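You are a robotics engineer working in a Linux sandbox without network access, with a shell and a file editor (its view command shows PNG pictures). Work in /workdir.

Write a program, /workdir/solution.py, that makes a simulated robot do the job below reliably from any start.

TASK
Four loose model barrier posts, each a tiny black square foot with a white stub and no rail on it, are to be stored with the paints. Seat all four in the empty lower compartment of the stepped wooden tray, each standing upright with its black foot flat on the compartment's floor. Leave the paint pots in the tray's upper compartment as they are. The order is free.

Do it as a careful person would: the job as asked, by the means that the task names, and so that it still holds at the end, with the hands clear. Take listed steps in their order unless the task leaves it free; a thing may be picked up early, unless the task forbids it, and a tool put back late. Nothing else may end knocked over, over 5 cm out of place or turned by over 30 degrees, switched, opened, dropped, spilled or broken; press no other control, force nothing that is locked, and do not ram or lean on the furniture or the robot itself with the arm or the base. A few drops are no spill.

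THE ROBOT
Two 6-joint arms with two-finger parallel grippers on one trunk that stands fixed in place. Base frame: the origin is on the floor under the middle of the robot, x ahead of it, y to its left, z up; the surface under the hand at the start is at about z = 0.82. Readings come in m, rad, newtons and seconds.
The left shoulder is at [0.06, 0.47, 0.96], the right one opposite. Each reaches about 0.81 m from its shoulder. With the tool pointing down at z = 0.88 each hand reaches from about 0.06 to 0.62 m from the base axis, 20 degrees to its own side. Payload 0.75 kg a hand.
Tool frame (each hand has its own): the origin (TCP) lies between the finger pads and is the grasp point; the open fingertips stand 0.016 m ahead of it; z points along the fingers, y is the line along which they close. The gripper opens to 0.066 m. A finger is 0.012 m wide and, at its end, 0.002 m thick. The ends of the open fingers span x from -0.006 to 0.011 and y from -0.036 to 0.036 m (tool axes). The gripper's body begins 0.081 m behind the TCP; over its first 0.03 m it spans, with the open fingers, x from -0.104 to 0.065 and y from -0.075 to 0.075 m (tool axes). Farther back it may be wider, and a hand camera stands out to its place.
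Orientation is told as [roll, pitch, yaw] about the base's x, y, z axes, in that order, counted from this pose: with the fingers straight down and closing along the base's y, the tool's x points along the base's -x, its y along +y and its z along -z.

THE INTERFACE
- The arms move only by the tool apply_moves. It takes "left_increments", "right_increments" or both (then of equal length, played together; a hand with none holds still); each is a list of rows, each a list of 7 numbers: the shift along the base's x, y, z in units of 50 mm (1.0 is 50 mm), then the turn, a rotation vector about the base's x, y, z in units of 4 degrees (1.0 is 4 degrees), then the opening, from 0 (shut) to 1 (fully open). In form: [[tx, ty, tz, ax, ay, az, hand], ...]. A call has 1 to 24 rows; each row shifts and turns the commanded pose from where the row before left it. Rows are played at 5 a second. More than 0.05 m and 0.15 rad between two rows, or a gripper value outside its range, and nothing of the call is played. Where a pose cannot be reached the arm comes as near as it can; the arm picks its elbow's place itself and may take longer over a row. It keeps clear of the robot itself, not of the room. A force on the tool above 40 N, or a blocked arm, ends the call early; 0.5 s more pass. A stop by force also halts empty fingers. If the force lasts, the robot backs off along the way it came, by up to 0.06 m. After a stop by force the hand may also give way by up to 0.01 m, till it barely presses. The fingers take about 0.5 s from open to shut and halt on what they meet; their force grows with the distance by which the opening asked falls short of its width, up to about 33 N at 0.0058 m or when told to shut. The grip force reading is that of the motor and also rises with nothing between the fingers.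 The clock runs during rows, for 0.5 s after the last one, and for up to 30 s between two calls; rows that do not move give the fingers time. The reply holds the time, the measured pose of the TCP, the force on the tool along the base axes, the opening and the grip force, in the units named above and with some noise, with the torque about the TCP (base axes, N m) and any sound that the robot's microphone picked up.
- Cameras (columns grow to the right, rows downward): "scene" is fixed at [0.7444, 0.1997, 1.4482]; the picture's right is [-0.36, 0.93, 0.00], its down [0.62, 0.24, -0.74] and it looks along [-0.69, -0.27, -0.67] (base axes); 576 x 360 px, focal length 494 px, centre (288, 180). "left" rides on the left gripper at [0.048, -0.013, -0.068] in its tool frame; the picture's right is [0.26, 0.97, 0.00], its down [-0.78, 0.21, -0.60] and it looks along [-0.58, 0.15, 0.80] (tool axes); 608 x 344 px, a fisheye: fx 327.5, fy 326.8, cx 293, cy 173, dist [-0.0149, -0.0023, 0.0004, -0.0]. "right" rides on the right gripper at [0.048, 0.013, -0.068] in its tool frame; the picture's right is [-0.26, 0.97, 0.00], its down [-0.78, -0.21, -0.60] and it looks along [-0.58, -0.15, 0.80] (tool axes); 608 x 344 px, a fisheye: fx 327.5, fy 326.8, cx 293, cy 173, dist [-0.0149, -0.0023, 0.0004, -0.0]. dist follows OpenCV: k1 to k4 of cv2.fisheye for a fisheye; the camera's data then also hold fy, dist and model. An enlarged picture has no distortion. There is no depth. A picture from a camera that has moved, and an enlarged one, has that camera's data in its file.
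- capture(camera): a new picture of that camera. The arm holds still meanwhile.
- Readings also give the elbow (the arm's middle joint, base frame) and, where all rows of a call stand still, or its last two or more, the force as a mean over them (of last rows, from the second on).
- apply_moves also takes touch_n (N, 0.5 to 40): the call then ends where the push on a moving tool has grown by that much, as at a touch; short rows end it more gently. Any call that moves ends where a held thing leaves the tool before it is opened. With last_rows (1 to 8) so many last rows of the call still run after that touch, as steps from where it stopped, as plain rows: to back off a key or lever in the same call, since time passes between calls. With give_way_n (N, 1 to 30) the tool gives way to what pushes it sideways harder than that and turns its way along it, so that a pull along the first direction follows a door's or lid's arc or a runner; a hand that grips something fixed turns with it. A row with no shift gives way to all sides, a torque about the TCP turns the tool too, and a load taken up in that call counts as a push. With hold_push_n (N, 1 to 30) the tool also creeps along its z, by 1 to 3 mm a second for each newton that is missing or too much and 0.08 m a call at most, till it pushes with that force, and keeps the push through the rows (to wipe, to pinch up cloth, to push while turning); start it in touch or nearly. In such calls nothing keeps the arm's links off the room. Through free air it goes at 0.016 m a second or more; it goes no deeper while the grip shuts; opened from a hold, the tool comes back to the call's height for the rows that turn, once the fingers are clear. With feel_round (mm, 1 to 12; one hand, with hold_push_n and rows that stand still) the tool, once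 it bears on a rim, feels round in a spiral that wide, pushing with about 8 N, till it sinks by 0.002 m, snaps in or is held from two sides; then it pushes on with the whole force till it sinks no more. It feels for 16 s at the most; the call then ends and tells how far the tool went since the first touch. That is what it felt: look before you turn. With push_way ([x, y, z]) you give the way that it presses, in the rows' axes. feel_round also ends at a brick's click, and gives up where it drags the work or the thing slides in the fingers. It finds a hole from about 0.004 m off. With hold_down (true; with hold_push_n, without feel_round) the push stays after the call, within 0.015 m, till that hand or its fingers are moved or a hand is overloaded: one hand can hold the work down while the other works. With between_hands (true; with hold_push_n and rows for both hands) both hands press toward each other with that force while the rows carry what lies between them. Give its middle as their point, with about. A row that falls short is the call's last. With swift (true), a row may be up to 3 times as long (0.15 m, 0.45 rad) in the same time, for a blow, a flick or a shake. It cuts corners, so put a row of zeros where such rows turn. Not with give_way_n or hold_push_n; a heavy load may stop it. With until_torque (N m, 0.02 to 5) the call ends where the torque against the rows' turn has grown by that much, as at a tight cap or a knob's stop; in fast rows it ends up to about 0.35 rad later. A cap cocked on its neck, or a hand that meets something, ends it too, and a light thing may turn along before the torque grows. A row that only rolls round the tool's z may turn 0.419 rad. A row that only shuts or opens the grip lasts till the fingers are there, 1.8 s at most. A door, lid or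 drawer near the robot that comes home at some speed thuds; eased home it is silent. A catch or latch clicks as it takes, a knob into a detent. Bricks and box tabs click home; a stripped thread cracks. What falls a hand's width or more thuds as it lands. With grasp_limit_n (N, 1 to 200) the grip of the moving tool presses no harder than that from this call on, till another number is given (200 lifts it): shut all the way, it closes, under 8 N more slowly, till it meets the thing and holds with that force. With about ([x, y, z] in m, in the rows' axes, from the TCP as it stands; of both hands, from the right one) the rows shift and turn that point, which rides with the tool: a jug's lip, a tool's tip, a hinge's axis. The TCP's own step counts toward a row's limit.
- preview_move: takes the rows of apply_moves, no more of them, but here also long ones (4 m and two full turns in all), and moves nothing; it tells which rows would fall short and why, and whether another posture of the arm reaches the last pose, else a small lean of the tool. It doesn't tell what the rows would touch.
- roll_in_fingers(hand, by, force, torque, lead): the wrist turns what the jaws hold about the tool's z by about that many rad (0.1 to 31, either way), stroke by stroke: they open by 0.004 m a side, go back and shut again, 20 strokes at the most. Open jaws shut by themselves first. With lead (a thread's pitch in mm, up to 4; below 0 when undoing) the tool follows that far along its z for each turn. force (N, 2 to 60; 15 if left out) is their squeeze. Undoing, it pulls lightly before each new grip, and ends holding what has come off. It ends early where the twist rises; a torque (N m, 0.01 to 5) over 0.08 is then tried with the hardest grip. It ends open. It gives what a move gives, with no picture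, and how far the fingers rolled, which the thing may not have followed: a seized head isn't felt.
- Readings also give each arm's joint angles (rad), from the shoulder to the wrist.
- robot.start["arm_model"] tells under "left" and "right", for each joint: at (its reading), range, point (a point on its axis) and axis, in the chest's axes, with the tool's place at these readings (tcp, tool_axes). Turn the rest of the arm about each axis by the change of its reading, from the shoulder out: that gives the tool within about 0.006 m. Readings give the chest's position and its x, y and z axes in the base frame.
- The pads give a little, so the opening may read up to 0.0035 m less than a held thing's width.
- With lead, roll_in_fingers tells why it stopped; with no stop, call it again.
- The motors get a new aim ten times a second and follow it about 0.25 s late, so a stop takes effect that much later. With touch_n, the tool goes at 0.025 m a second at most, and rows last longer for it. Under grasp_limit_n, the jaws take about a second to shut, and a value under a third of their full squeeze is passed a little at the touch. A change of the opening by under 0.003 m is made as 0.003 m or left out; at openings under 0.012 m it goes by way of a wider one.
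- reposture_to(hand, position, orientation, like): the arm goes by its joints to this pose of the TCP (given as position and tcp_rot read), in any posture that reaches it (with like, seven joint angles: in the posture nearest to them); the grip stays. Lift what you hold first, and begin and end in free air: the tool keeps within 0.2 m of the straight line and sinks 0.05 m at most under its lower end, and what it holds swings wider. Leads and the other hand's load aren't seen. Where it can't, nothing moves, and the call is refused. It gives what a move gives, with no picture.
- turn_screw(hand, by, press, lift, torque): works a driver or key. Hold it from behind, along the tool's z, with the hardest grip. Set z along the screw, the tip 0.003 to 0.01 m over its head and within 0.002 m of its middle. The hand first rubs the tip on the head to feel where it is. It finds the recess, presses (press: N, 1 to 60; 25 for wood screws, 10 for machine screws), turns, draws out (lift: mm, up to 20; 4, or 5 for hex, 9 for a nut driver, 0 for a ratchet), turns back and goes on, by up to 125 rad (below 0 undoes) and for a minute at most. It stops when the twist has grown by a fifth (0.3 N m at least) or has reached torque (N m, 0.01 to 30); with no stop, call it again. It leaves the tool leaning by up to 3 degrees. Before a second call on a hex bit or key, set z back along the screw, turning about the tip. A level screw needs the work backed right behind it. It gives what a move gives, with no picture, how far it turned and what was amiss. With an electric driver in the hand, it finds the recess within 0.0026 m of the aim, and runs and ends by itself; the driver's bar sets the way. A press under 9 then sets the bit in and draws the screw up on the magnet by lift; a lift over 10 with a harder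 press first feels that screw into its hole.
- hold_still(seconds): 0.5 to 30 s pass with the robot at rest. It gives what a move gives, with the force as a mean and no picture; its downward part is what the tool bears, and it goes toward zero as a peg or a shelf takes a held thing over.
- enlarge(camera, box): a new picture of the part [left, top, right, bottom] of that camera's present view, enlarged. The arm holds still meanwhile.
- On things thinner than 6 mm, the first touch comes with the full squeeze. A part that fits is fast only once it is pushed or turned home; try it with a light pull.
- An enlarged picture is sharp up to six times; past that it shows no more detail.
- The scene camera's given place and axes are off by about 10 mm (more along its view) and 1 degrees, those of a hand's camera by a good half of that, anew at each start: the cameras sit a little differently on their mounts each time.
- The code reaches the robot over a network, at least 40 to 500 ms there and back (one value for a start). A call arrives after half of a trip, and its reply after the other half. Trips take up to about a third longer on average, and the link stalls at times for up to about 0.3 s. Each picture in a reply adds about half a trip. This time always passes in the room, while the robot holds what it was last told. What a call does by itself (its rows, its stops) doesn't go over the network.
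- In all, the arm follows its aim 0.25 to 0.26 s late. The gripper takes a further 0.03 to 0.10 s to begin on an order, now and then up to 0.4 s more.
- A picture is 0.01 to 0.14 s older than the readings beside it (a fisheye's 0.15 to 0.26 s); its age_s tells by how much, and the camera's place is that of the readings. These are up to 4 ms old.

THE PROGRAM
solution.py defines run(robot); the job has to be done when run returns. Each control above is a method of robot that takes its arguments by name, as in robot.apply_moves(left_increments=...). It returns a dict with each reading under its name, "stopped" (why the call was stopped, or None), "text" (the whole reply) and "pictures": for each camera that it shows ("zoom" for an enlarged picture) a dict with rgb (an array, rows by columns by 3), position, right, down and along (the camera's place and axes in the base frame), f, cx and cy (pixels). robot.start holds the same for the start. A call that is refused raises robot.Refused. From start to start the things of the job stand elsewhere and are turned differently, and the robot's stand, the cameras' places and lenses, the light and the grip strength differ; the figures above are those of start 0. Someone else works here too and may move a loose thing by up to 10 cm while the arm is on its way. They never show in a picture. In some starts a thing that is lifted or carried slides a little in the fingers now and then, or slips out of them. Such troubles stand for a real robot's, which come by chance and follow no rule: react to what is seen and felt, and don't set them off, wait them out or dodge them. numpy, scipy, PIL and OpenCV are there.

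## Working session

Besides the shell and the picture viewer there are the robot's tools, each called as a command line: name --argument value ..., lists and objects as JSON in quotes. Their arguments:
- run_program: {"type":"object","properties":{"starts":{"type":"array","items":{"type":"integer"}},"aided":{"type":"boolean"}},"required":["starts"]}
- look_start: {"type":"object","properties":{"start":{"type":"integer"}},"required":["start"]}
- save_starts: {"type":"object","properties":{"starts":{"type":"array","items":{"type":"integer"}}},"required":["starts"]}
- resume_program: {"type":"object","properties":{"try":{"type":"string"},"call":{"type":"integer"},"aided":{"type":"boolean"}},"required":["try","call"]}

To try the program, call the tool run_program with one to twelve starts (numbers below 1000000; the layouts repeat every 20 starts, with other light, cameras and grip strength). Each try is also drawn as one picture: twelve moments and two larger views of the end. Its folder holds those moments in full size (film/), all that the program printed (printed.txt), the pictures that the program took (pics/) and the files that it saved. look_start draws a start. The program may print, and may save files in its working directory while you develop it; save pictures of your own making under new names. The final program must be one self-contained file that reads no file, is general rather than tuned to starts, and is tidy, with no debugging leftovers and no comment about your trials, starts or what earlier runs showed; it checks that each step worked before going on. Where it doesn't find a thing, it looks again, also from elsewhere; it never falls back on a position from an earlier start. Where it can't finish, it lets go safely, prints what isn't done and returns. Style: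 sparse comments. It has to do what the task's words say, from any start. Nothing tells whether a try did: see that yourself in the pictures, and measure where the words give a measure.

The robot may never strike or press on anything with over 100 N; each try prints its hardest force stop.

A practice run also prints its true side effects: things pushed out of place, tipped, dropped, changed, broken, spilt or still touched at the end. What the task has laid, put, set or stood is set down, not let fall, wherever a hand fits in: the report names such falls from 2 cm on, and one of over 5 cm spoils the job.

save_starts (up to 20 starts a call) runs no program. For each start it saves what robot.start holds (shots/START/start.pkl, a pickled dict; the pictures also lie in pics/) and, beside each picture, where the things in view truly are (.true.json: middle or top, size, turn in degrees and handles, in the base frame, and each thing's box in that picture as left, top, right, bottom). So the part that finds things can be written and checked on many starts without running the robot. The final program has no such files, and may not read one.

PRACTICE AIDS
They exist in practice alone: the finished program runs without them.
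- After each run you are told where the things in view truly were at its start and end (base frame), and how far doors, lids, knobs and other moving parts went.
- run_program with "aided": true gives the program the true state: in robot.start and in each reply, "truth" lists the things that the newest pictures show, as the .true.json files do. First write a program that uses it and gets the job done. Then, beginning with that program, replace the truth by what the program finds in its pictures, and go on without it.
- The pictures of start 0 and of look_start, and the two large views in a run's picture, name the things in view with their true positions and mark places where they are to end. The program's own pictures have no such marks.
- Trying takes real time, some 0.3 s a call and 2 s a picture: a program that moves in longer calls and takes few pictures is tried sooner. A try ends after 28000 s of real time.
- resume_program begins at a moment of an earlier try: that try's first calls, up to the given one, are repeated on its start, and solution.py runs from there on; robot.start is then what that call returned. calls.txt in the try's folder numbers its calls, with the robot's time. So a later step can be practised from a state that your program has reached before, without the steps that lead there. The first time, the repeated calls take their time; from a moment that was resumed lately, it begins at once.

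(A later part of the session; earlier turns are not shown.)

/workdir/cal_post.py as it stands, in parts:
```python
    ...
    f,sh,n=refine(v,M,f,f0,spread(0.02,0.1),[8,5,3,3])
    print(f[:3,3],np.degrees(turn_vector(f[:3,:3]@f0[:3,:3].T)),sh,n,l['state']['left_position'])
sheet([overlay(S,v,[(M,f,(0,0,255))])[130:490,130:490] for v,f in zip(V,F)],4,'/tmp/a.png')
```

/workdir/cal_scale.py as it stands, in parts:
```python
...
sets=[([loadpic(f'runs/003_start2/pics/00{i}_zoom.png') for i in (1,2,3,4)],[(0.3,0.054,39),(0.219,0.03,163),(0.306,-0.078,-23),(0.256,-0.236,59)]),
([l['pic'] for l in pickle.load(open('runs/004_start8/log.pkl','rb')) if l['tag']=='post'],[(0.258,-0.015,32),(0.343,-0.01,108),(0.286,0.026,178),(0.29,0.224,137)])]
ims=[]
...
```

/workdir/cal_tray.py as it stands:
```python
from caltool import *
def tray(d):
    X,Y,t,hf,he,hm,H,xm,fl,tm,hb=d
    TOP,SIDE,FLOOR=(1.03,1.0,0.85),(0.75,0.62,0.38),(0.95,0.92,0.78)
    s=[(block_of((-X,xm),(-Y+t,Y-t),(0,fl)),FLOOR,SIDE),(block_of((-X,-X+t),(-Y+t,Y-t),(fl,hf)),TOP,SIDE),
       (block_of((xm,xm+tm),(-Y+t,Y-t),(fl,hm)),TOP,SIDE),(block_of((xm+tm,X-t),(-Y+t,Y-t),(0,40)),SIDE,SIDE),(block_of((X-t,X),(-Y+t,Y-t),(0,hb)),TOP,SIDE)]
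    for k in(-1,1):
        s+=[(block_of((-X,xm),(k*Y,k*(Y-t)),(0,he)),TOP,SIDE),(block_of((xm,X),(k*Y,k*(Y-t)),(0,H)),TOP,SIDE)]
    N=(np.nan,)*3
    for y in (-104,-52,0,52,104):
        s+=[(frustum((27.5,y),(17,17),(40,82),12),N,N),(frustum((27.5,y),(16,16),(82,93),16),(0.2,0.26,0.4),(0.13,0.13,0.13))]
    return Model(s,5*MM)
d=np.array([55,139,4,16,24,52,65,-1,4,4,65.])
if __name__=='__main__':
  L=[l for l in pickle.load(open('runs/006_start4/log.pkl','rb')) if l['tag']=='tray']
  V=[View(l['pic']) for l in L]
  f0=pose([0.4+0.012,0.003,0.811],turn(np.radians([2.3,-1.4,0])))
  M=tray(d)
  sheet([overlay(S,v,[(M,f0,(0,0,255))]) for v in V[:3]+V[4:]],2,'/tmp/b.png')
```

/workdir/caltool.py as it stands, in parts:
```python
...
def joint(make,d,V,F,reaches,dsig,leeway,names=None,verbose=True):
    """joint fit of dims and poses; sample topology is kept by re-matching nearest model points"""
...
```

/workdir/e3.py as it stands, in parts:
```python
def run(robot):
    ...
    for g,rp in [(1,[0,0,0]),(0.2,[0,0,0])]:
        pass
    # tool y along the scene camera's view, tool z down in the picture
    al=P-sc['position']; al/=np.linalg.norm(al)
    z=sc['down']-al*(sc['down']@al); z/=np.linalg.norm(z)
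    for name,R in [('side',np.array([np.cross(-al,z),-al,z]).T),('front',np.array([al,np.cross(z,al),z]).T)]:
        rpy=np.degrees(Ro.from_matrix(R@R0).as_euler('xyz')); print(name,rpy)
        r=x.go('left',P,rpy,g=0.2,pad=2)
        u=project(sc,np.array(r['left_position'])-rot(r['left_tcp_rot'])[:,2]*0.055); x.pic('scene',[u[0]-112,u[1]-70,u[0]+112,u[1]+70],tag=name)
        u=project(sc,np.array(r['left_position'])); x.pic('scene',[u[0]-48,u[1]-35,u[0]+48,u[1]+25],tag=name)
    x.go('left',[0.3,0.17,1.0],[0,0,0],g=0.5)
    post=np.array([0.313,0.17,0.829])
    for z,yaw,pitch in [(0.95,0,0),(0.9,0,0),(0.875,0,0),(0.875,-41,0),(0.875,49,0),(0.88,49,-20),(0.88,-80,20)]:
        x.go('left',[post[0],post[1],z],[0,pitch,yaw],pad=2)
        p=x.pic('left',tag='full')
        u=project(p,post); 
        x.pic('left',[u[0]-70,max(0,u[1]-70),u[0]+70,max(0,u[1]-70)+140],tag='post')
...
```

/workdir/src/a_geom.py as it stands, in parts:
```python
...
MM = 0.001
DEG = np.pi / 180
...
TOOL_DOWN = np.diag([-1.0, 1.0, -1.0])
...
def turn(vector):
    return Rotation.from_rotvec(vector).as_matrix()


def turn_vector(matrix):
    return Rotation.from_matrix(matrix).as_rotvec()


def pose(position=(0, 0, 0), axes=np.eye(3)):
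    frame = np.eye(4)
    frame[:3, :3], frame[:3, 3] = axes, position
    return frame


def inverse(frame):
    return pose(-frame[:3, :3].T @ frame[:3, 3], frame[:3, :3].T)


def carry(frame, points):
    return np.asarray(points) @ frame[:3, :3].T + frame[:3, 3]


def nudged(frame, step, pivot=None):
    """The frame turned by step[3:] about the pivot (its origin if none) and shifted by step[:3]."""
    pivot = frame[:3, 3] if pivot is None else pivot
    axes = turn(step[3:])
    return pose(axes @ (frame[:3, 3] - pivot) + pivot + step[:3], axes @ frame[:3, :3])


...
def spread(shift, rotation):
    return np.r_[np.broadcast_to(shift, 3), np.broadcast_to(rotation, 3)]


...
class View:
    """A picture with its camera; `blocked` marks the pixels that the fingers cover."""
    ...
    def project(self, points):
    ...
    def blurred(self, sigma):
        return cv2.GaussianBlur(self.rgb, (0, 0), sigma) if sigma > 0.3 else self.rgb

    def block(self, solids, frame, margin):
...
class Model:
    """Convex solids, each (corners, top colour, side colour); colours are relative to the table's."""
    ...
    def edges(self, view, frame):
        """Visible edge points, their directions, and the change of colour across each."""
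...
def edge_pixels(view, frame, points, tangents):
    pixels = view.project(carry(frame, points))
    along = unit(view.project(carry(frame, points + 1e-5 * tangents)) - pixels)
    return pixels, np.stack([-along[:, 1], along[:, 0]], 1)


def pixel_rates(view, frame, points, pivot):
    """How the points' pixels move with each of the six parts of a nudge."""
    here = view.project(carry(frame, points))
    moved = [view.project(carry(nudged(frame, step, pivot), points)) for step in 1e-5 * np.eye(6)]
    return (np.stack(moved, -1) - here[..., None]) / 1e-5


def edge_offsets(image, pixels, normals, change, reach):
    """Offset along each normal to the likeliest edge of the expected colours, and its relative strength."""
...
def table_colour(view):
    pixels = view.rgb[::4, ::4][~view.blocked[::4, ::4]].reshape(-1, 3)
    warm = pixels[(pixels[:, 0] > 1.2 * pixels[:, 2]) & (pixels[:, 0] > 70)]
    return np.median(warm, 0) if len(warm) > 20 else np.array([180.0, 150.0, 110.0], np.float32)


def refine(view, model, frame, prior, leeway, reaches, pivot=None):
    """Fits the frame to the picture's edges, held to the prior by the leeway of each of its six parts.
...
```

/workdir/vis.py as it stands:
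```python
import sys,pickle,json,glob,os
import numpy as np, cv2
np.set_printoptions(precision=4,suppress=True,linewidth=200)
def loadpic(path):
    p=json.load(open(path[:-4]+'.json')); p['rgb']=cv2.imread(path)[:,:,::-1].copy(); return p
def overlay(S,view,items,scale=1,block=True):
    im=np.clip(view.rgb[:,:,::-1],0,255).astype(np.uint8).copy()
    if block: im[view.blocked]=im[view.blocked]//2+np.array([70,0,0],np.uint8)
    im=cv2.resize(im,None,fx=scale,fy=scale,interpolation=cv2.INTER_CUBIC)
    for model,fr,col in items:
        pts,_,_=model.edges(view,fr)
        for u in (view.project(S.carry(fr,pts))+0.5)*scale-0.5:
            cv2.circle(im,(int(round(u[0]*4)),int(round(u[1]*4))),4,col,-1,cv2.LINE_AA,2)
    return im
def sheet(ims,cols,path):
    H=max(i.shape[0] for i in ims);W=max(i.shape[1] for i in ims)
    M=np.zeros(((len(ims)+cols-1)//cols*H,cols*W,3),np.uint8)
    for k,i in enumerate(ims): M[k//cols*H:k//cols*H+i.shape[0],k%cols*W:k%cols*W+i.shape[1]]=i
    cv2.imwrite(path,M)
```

View /tmp/b.png

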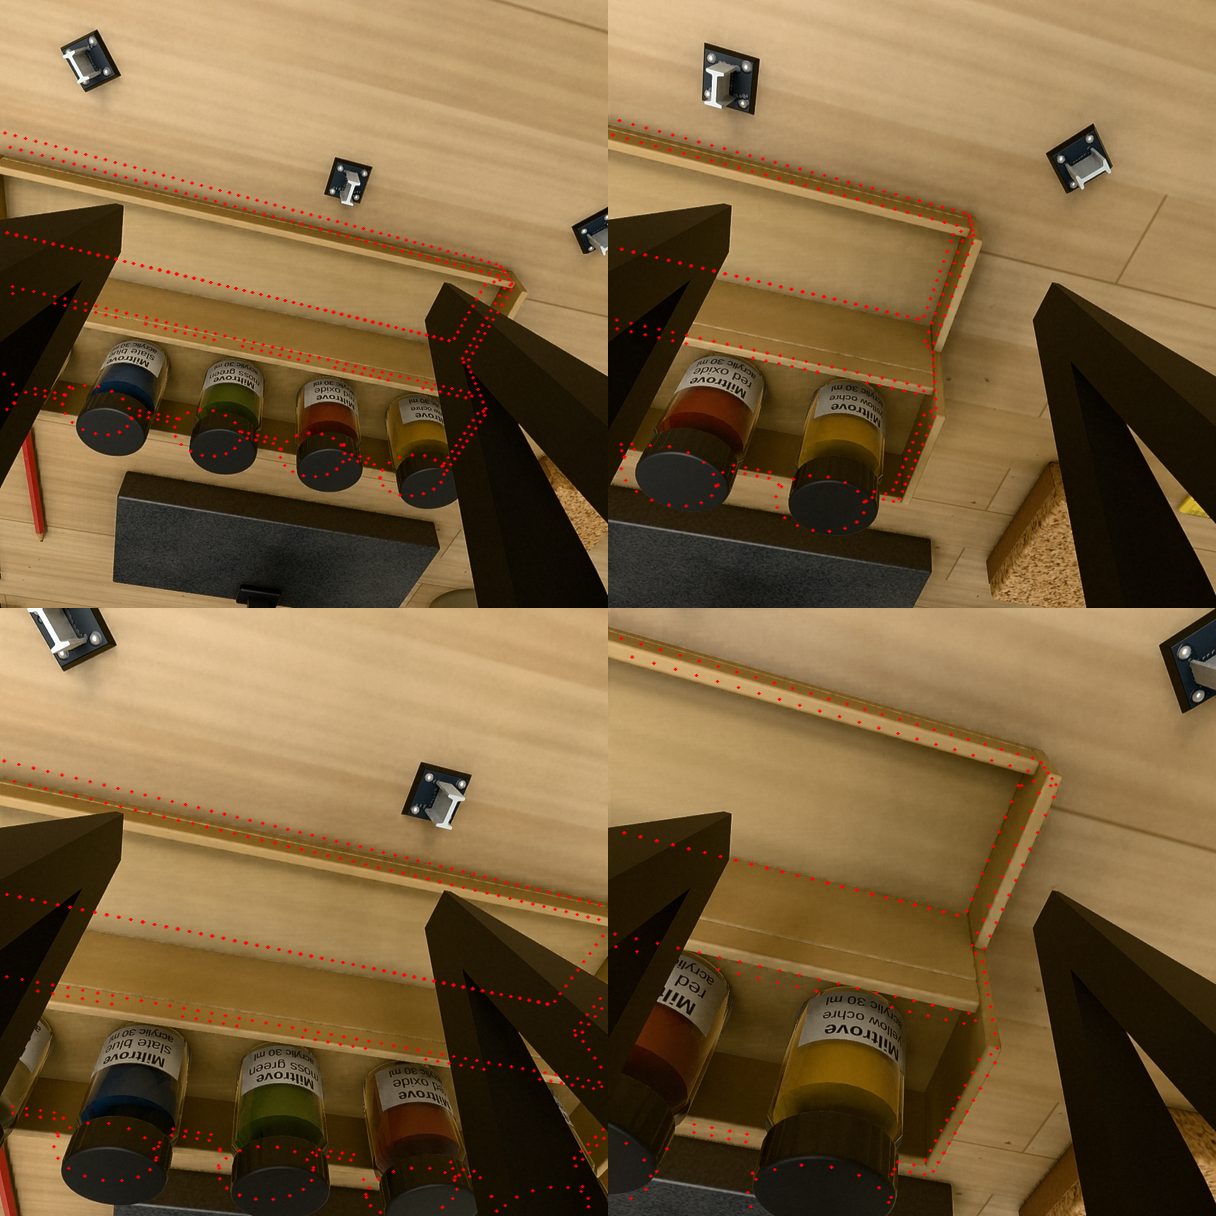

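```bash
cd /workdir; cat > cal_fing.py <<'E'
from caltool import *
from scipy.optimize import least_squares
def finger(d,gap,s,H=30):
    e0,x0,th,sf,sn,si,so=d
    P=[[x,s*(gap*500+e0+e),16-h] for h in(0,H) for x in(x0-sf*h,8.5+sn*h) for e in(si*h,th+so*h)]
    return np.array(P)*MM
def fingers(d,gap):
    D=(0.2,0.17,0.1)
    m=Model([(finger(d,gap,s),D,D) for s in(-1,1)],1*MM)
    k=m.points[:,2]>-0.006; m.points=m.points[k]; m.tangents=m.tangents[k]; return m
def toolpose(st,h='left'): return pose(st[h+'_position'],Rotation.from_euler('xyz',st[h+'_tcp_rot']).as_matrix()@TOOL_DOWN)
if __name__=='__main__':
  for run,sel in(('004_start8',lambda l:l['tag'].startswith('gz') and l['tag']!='gz0.0'),('006_start4',lambda l:l['tag'] in('post','tray') and l['pic']['cy']>0)):
    L=[l for l in pickle.load(open(f'runs/{run}/log.pkl','rb')) if sel(l)]
    L=L[1:3]+L[7:9] if len(L)>6 else L
    V=[View(l['pic']) for l in L]; T=[]
    # nominal mount
    Rm=None
    for l,v in zip(L,V):
        t=toolpose(l['state']); print(carry(inverse(t),v.eye),(v.axes@t[:3,:3]).ravel(),l['state']['left_finger_gap'])
        if Rm is None: Rm=inverse(t)@pose(v.eye,v.axes.T)
        T.append(pose(v.eye,v.axes.T)@inverse(Rm))
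    G=[round(l['state']['left_finger_gap'],4) for l in L]
    d=np.array([0,-1.5,1.5,0.39,0.22,0.10,0.44]); x=np.zeros(6); d0=d.copy()
    for reach in [60,40,40,30,20,20,12,12,8,8,5,5,3,3,3]:
        obs=[]
        for v,t,g in zip(V,T,G):
            M=fingers(d,g); f=t@pose(x[:3],turn(x[3:]))
            pts,tan,ch=M.edges(v,f); px,nr=edge_pixels(v,f,pts,tan)
            off,st=edge_offsets(v.blurred(max(0.7,reach/8))/table_colour(v),px,nr,ch,reach)
            k=st>0.3
            # barycentric description of each sample on its ridge
            C=np.concatenate([finger(d,g,s) for s in(-1,1)]); idx=[]
            for p,tt in zip(pts[k],tan[k]):
                dd=np.linalg.norm(np.cross(C-p,tt),axis=1); a,b=np.argsort(dd)[:2]; idx.append((a,b,np.dot(p-C[a],C[b]-C[a])/np.sum((C[b]-C[a])**2)))
            obs.append((np.array(idx),(px+off[:,None]*nr)[k],nr[k]))
        def res(z):
            out=[]
            for v,t,g,(idx,q,nr) in zip(V,T,G,obs):
                C=np.concatenate([finger(z[6:],g,s) for s in(-1,1)]); a,b=idx[:,0].astype(int),idx[:,1].astype(int)
                p=C[a]+(C[b]-C[a])*idx[:,2:]
                out.append(np.sum((v.project(carry(t@pose(z[:3],turn(z[3:6])),p))-q)*nr,1)/(reach/4))
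            return np.r_[np.concatenate(out),z[:3]/0.01,z[3:6]/0.008,(z[6:]-d0)/np.array([.5,1,.5,.03,.03,.03,.03])/(0.1 if reach>15 else 1)]
        r=least_squares(res,np.r_[x,d],loss='cauchy',x_scale=np.r_[[1e-3]*3,[1e-2]*3,[.5]*3,[.03]*4]); x,d=r.x[:6],r.x[6:]
    print(x[:3]*1e3,np.degrees(x[3:]),d,np.median(np.abs(r.fun))*reach/4)
    sheet([overlay(S,v,[(fingers(d,g),t@pose(x[:3],turn(x[3:])),(0,0,255))])[200:] for v,t,g in zip(V,T,G)],2,f'/tmp/f_{run[:3]}.png')
E
python3 cal_fing.py
```

```text
[ 0.0475 -0.0135 -0.0685] [ 0.2549  0.967   0.0019 -0.7761  0.2058 -0.5961 -0.5768  0.1505  0.8029] 0.0661
[ 0.0474 -0.0134 -0.0688] [ 0.2555  0.9668  0.0017 -0.7768  0.2063 -0.595  -0.5756  0.1507  0.8037] 0.0399
[ 0.0473 -0.0135 -0.0688] [ 0.2561  0.9667  0.0005 -0.777   0.2061 -0.5948 -0.5751  0.1519  0.8039] 0.0258
[ 0.0473 -0.0133 -0.0687] [ 0.2545  0.9671  0.0006 -0.7772  0.2049 -0.5949 -0.5755  0.1509  0.8038] 0.0129
[ 1.1871 -1.2726 -5.994 ] [0.0173 0.2911 0.3174] [ 0.0037 -1.5977  1.6533  0.308   0.199   0.0739  0.4374] 0.2363455555822124
[ 0.0474 -0.0132 -0.0682] [ 0.2549  0.967  -0.0006 -0.7761  0.2042 -0.5967 -0.5768  0.1526  0.8025] 0.0329
[ 0.0475 -0.0129 -0.0682] [ 0.254   0.9672 -0.0007 -0.7764  0.2034 -0.5965 -0.5768  0.1521  0.8026] 0.0329
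[ 0.0476 -0.0131 -0.0689] [ 0.2556  0.9668  0.001  -0.7762  0.2058 -0.596  -0.5764  0.1516  0.803 ] 0.0658
[ 0.0476 -0.013  -0.0684] [ 0.255   0.9669  0.0009 -0.777   0.2055 -0.595  -0.5755  0.151   0.8037] 0.0658
[-4.8366 -0.7686  6.1396] [-0.2961 -0.0468 -0.1941] [-0.2381 -1.4767  1.7136  0.3312  0.1936  0.0848  0.4444] 0.1140868952020221
```

View /tmp/f_004.png

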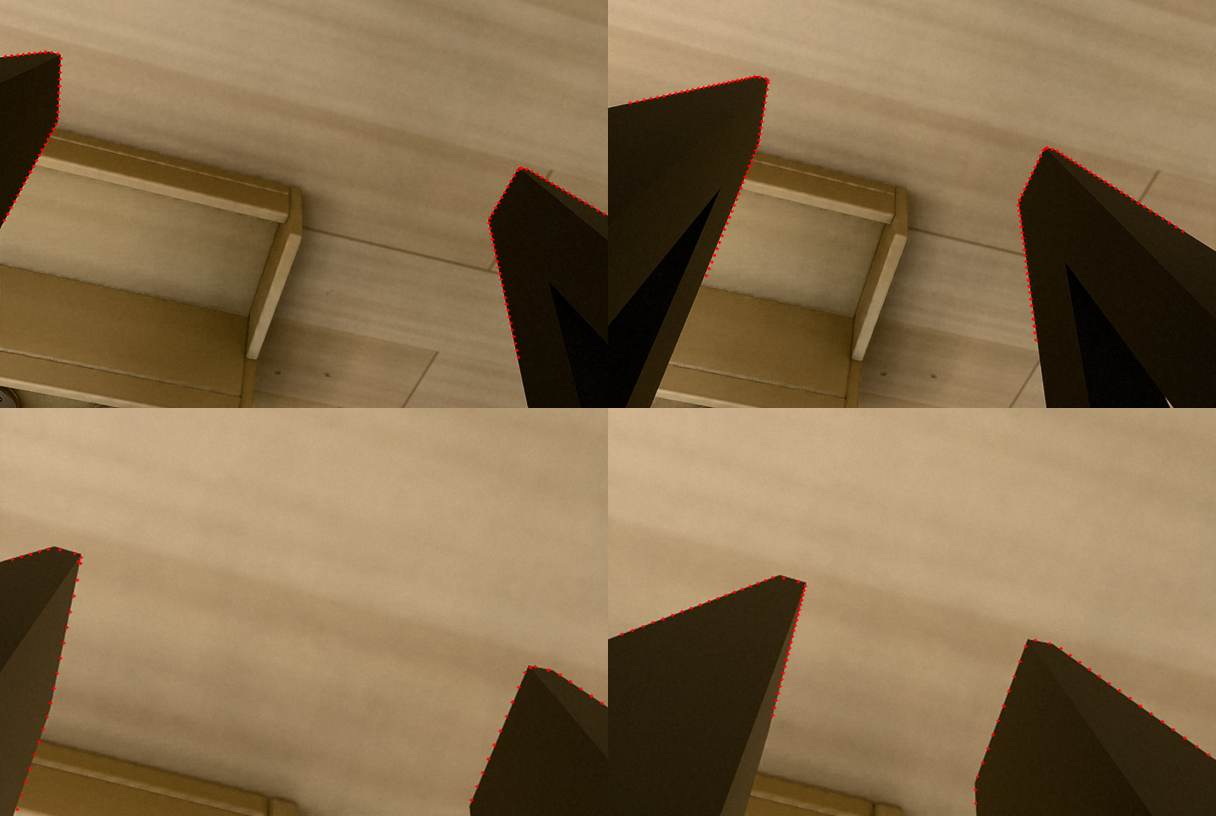

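```bash
cd /workdir; cat >> src/a_geom.py <<'E'


def search(view, model, prior, leeway, pivot=None):
    """Likeliest frames round the prior, by annealed sampling on maps of directed contrast."""
    points, tangents, change = model.edges(view, prior)
    keep = np.flatnonzero(np.abs(change[:, 1:].sum(1)) > 0.25)
    keep = keep[::max(1, len(keep) // 250)]
    if len(keep) < 12:
        return []
    pixels, normals = edge_pixels(view, prior, points[keep], tangents[keep])
    normals = normals * np.sign(change[keep, 1:].sum(1))[:, None]
    bins = np.round(np.arctan2(normals[:, 1], normals[:, 0]) / (np.pi / 8)).astype(int) % 16
    rates = pixel_rates(view, prior, points[keep], pivot) * leeway
    grey = np.log(view.blurred(1.0)[..., 1:].mean(2) + 25)
    gx, gy = (cv2.Sobel(grey, cv2.CV_32F, *order) / 8 for order in ((1, 0), (0, 1)))
    size = np.hypot(gx, gy) + 1e-6
    maps = [np.minimum(size / 0.03, 1) * np.maximum((gx * np.cos(a) + gy * np.sin(a)) / size, 0) ** 12
            for a in np.arange(16) * np.pi / 8]
    random = np.random.default_rng(0)
    scatter = np.sqrt(np.mean(np.sum(rates ** 2, (1, 2))))
    trials = random.normal(size=(12000, 6))
    shaping = np.einsum("nki,nkj->ij", rates, rates) / len(rates)
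    for width in np.geomspace(max(3.0, scatter / 4), 1.5, 7):
        kernel = cv2.getStructuringElement(cv2.MORPH_ELLIPSE, (2 * int(width) + 1,) * 2)
        soft = np.array([cv2.GaussianBlur(cv2.dilate(m.astype(np.float32), kernel), (0, 0), width / 2) for m in maps])
        soft -= soft[:, ~view.blocked].mean(1)[:, None, None]
        soft[:, view.blocked] = 0.1
        soft[:, [0, -1]] = soft[:, :, [0, -1]] = 0.1
        at = np.clip(pixels + (trials @ rates.reshape(-1, 6).T).reshape(len(trials), -1, 2) + 0.5, 0, view.size - 1).astype(np.int32)
        scores = soft[bins, at[..., 1], at[..., 0]].mean(1) - 0.004 * np.sum(trials ** 2, 1)
        best = trials[np.argsort(-scores)[:1500]]
        leaders = []
        while len(best) and len(leaders) < 40:
            leaders.append(best[0])
            best = best[np.einsum("ni,ij,nj->n", best - best[0], shaping, best - best[0]) > width ** 2]
        jitter = np.linalg.cholesky(np.linalg.inv(shaping / (0.5 * width) ** 2 + 4 * np.eye(6)))
        trials = np.repeat(leaders, 100, 0)
        trials = np.r_[leaders, trials + random.normal(size=trials.shape) @ jitter.T]
    return [nudged(prior, leader * leeway, pivot) for leader in leaders[:4]]


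def finger_solids(gap):
    """Both fingers in the tool frame, each as a tapered end and a base."""
    sections = [(0, -1.6, 8.5, 0, 1.65), (53, -19, 19.1, 4, 25), (62, -25, 28, 4, 26), (76, -25, 28, 4, 26)]
    return [MM * np.array([(x, side * (gap / 2 / MM + y), 16 - rise)
                           for rise, *span in sections[k:k + n] for x in span[:2] for y in span[2:]])
            for k, n in ((0, 2), (1, 3)) for side in (-1, 1)]
E
cat > cal_tray2.py <<'E'
from caltool import *
from cal_tray import tray,d
from cal_fing import toolpose
import time
L=[l for l in pickle.load(open('runs/006_start4/log.pkl','rb')) if l['tag'] in('tray','trayfull')]
V=[];F=[]
M=tray(d)
for l in L:
    v=View(l['pic']); t=toolpose(l['state'])
    v.eye=v.eye-t[:3,:3]@np.array([-4.8,-0.77,6.1])*MM
    v.block(finger_solids(l['state']['left_finger_gap']),t,0.012)
    f0=pose([0.4,0,0.82]); piv=t[:3,3]-0.05*t[:3,2]; lee=spread(0.008,3*DEG)
    t0=time.time(); C=search(v,M,f0,lee,piv); t1=time.time()
    R=[refine(v,M,c,f0,lee,[8,6,4,3],piv) for c in C]
    f,sh,n=max(R,key=lambda r:r[1])
    print(f[:3,3],np.degrees(turn_vector(f[:3,:3])),[round(r[1],2) for r in R],n,round(t1-t0,2),round(time.time()-t1,2))
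    V.append(v);F.append(f)
n=len(V)
L8=[l for l in pickle.load(open('runs/004_start8/log.pkl','rb')) if l['tag']=='tray']
for p,f0 in [(l['pic'],pose([0.45,0,0.82])) for l in L8[:2]]+[(loadpic('runs/003_start2/pics/005_zoom.png'),pose([0.4,0,0.82]))]:
    v=View(p); lee=spread(0.008,0.5*DEG)
    C=search(v,M,f0,lee); R=[refine(v,M,c,f0,lee,[8,6,4,3]) for c in C]
    f,sh,n=max(R,key=lambda r:r[1]); print(f[:3,3],np.degrees(turn_vector(f[:3,:3])),[round(r[1],2) for r in R],n)
    V.append(v);F.append(f)
sel=[i for i,v in enumerate(V) if v.dist is None]
d2,F2=joint(tray,d,[V[i] for i in sel],[F[i] for i in sel],[14,12,10,8,8,6,6,4,4,3,3],np.array([.3,.1,1,3,3,3,.5,2,.3,1,3]),spread(0.01,0.02))
M=tray(d2)
sheet([overlay(S,V[i],[(M,f,(0,0,255))]) for i,f in list(zip(sel,F2))[1:2]+list(zip(sel,F2))[3:]],3,'/tmp/b.png')
E
python3 cal_tray2.py
```

```text
[0.4111 0.0108 0.8237] [ 2.0379 -2.8494  1.9367] [np.float64(0.7), np.float64(0.7), np.float64(0.7), np.float64(0.7)] 263 1.28 0.43
[0.4114 0.0111 0.8238] [ 2.0686 -3.0149  1.9289] [np.float64(0.69), np.float64(0.69), np.float64(0.69), np.float64(0.7)] 254 1.66 0.49
[0.4097 0.0077 0.8177] [ 2.0102 -2.5529  0.7784] [np.float64(0.64), np.float64(0.64), np.float64(0.64), np.float64(0.64)] 224 1.03 0.39
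[0.41   0.008  0.8174] [ 2.1532 -2.7088  0.7876] [np.float64(0.61), np.float64(0.62), np.float64(0.62), np.float64(0.62)] 157 1.48 0.34
[0.4071 0.0066 0.8238] [ 2.133  -2.5316  1.8111] [np.float64(0.56), np.float64(0.56), np.float64(0.56), np.float64(0.56)] 182 1.12 0.4
[0.4081 0.0067 0.8231] [ 2.1459 -3.431   1.7565] [np.float64(0.66), np.float64(0.66), np.float64(0.66), np.float64(0.66)] 174 1.72 0.42
[0.4106 0.0072 0.8136] [ 2.449  -2.8901  0.7476] [np.float64(0.72), np.float64(0.72), np.float64(0.72), np.float64(0.72)] 346 1.22 0.54
[0.4107 0.0069 0.814 ] [ 2.2053 -2.7805  0.6717] [np.float64(0.65), np.float64(0.65), np.float64(0.65), np.float64(0.65)] 304 2.02 0.57
[0.4053 0.003  0.8188] [ 0.7461 -2.1264  0.2452] [np.float64(0.55), np.float64(0.55), np.float64(0.54), np.float64(0.55)] 147 0.96 0.32
[0.4058 0.0044 0.816 ] [ 2.0752 -1.9972  0.4327] [np.float64(0.57), np.float64(0.57), np.float64(0.56), np.float64(0.57)] 121 1.62 0.33
[0.4046 0.0032 0.8206] [ 2.0713 -1.9425  0.4125] [np.float64(0.78), np.float64(0.77), np.float64(0.78), np.float64(0.78)] 153 0.73 0.24
[0.4417 0.0029 0.8217] [ 0.0627 -0.2022 -0.1175] [np.float64(0.63), np.float64(0.63), np.float64(0.63), np.float64(0.63)] 57
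[0.4428 0.0062 0.8159] [ 0.0543 -0.1512 -0.1461] [np.float64(0.54), np.float64(0.56), np.float64(0.54), np.float64(0.51)] 60
[0.4075 0.0044 0.8255] [ 0.2442 -0.401   0.2413] [np.float64(0.74), np.float64(0.74), np.float64(0.74), np.float64(0.74)] 435
14 [ 55.22 138.96   3.18  16.81  24.79  49.81  64.95   0.08   4.22   3.75  62.91] med res 0.49
12 [ 55.19 138.97   3.17  16.53  24.77  49.67  64.95   0.17   4.22   3.71  62.76] med res 0.39
10 [ 55.18 138.97   3.25  16.21  24.73  49.52  64.91   0.26   4.21   3.67  62.82] med res 0.3
8 [ 55.21 138.97   3.37  15.9   24.66  49.3   64.87   0.37   4.15   3.65  62.69] med res 0.23
8 [ 55.21 138.97   3.42  15.9   24.68  49.28  64.88   0.39   4.13   3.66  62.6 ] med res 0.22
6 [ 55.19 139.     3.6   15.56  24.59  49.02  64.81   0.53   4.08   3.66  63.64] med res 0.18
6 [ 55.15 139.01   3.71  15.55  24.62  49.01  64.79   0.56   4.09   3.66  64.47] med res 0.16
4 [ 55.11 139.04   3.75  15.38  24.56  48.94  64.73   0.58   4.15   3.66  64.59] med res 0.14
4 [ 55.11 139.04   3.76  15.38  24.55  48.95  64.73   0.58   4.16   3.66  64.61] med res 0.13
3 [ 55.1  139.06   3.77  15.34  24.53  48.94  64.69   0.59   4.2    3.66  64.67] med res 0.13
3 [ 55.09 139.06   3.77  15.33  24.53  48.95  64.69   0.59   4.22   3.66  64.67] med res 0.12
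```

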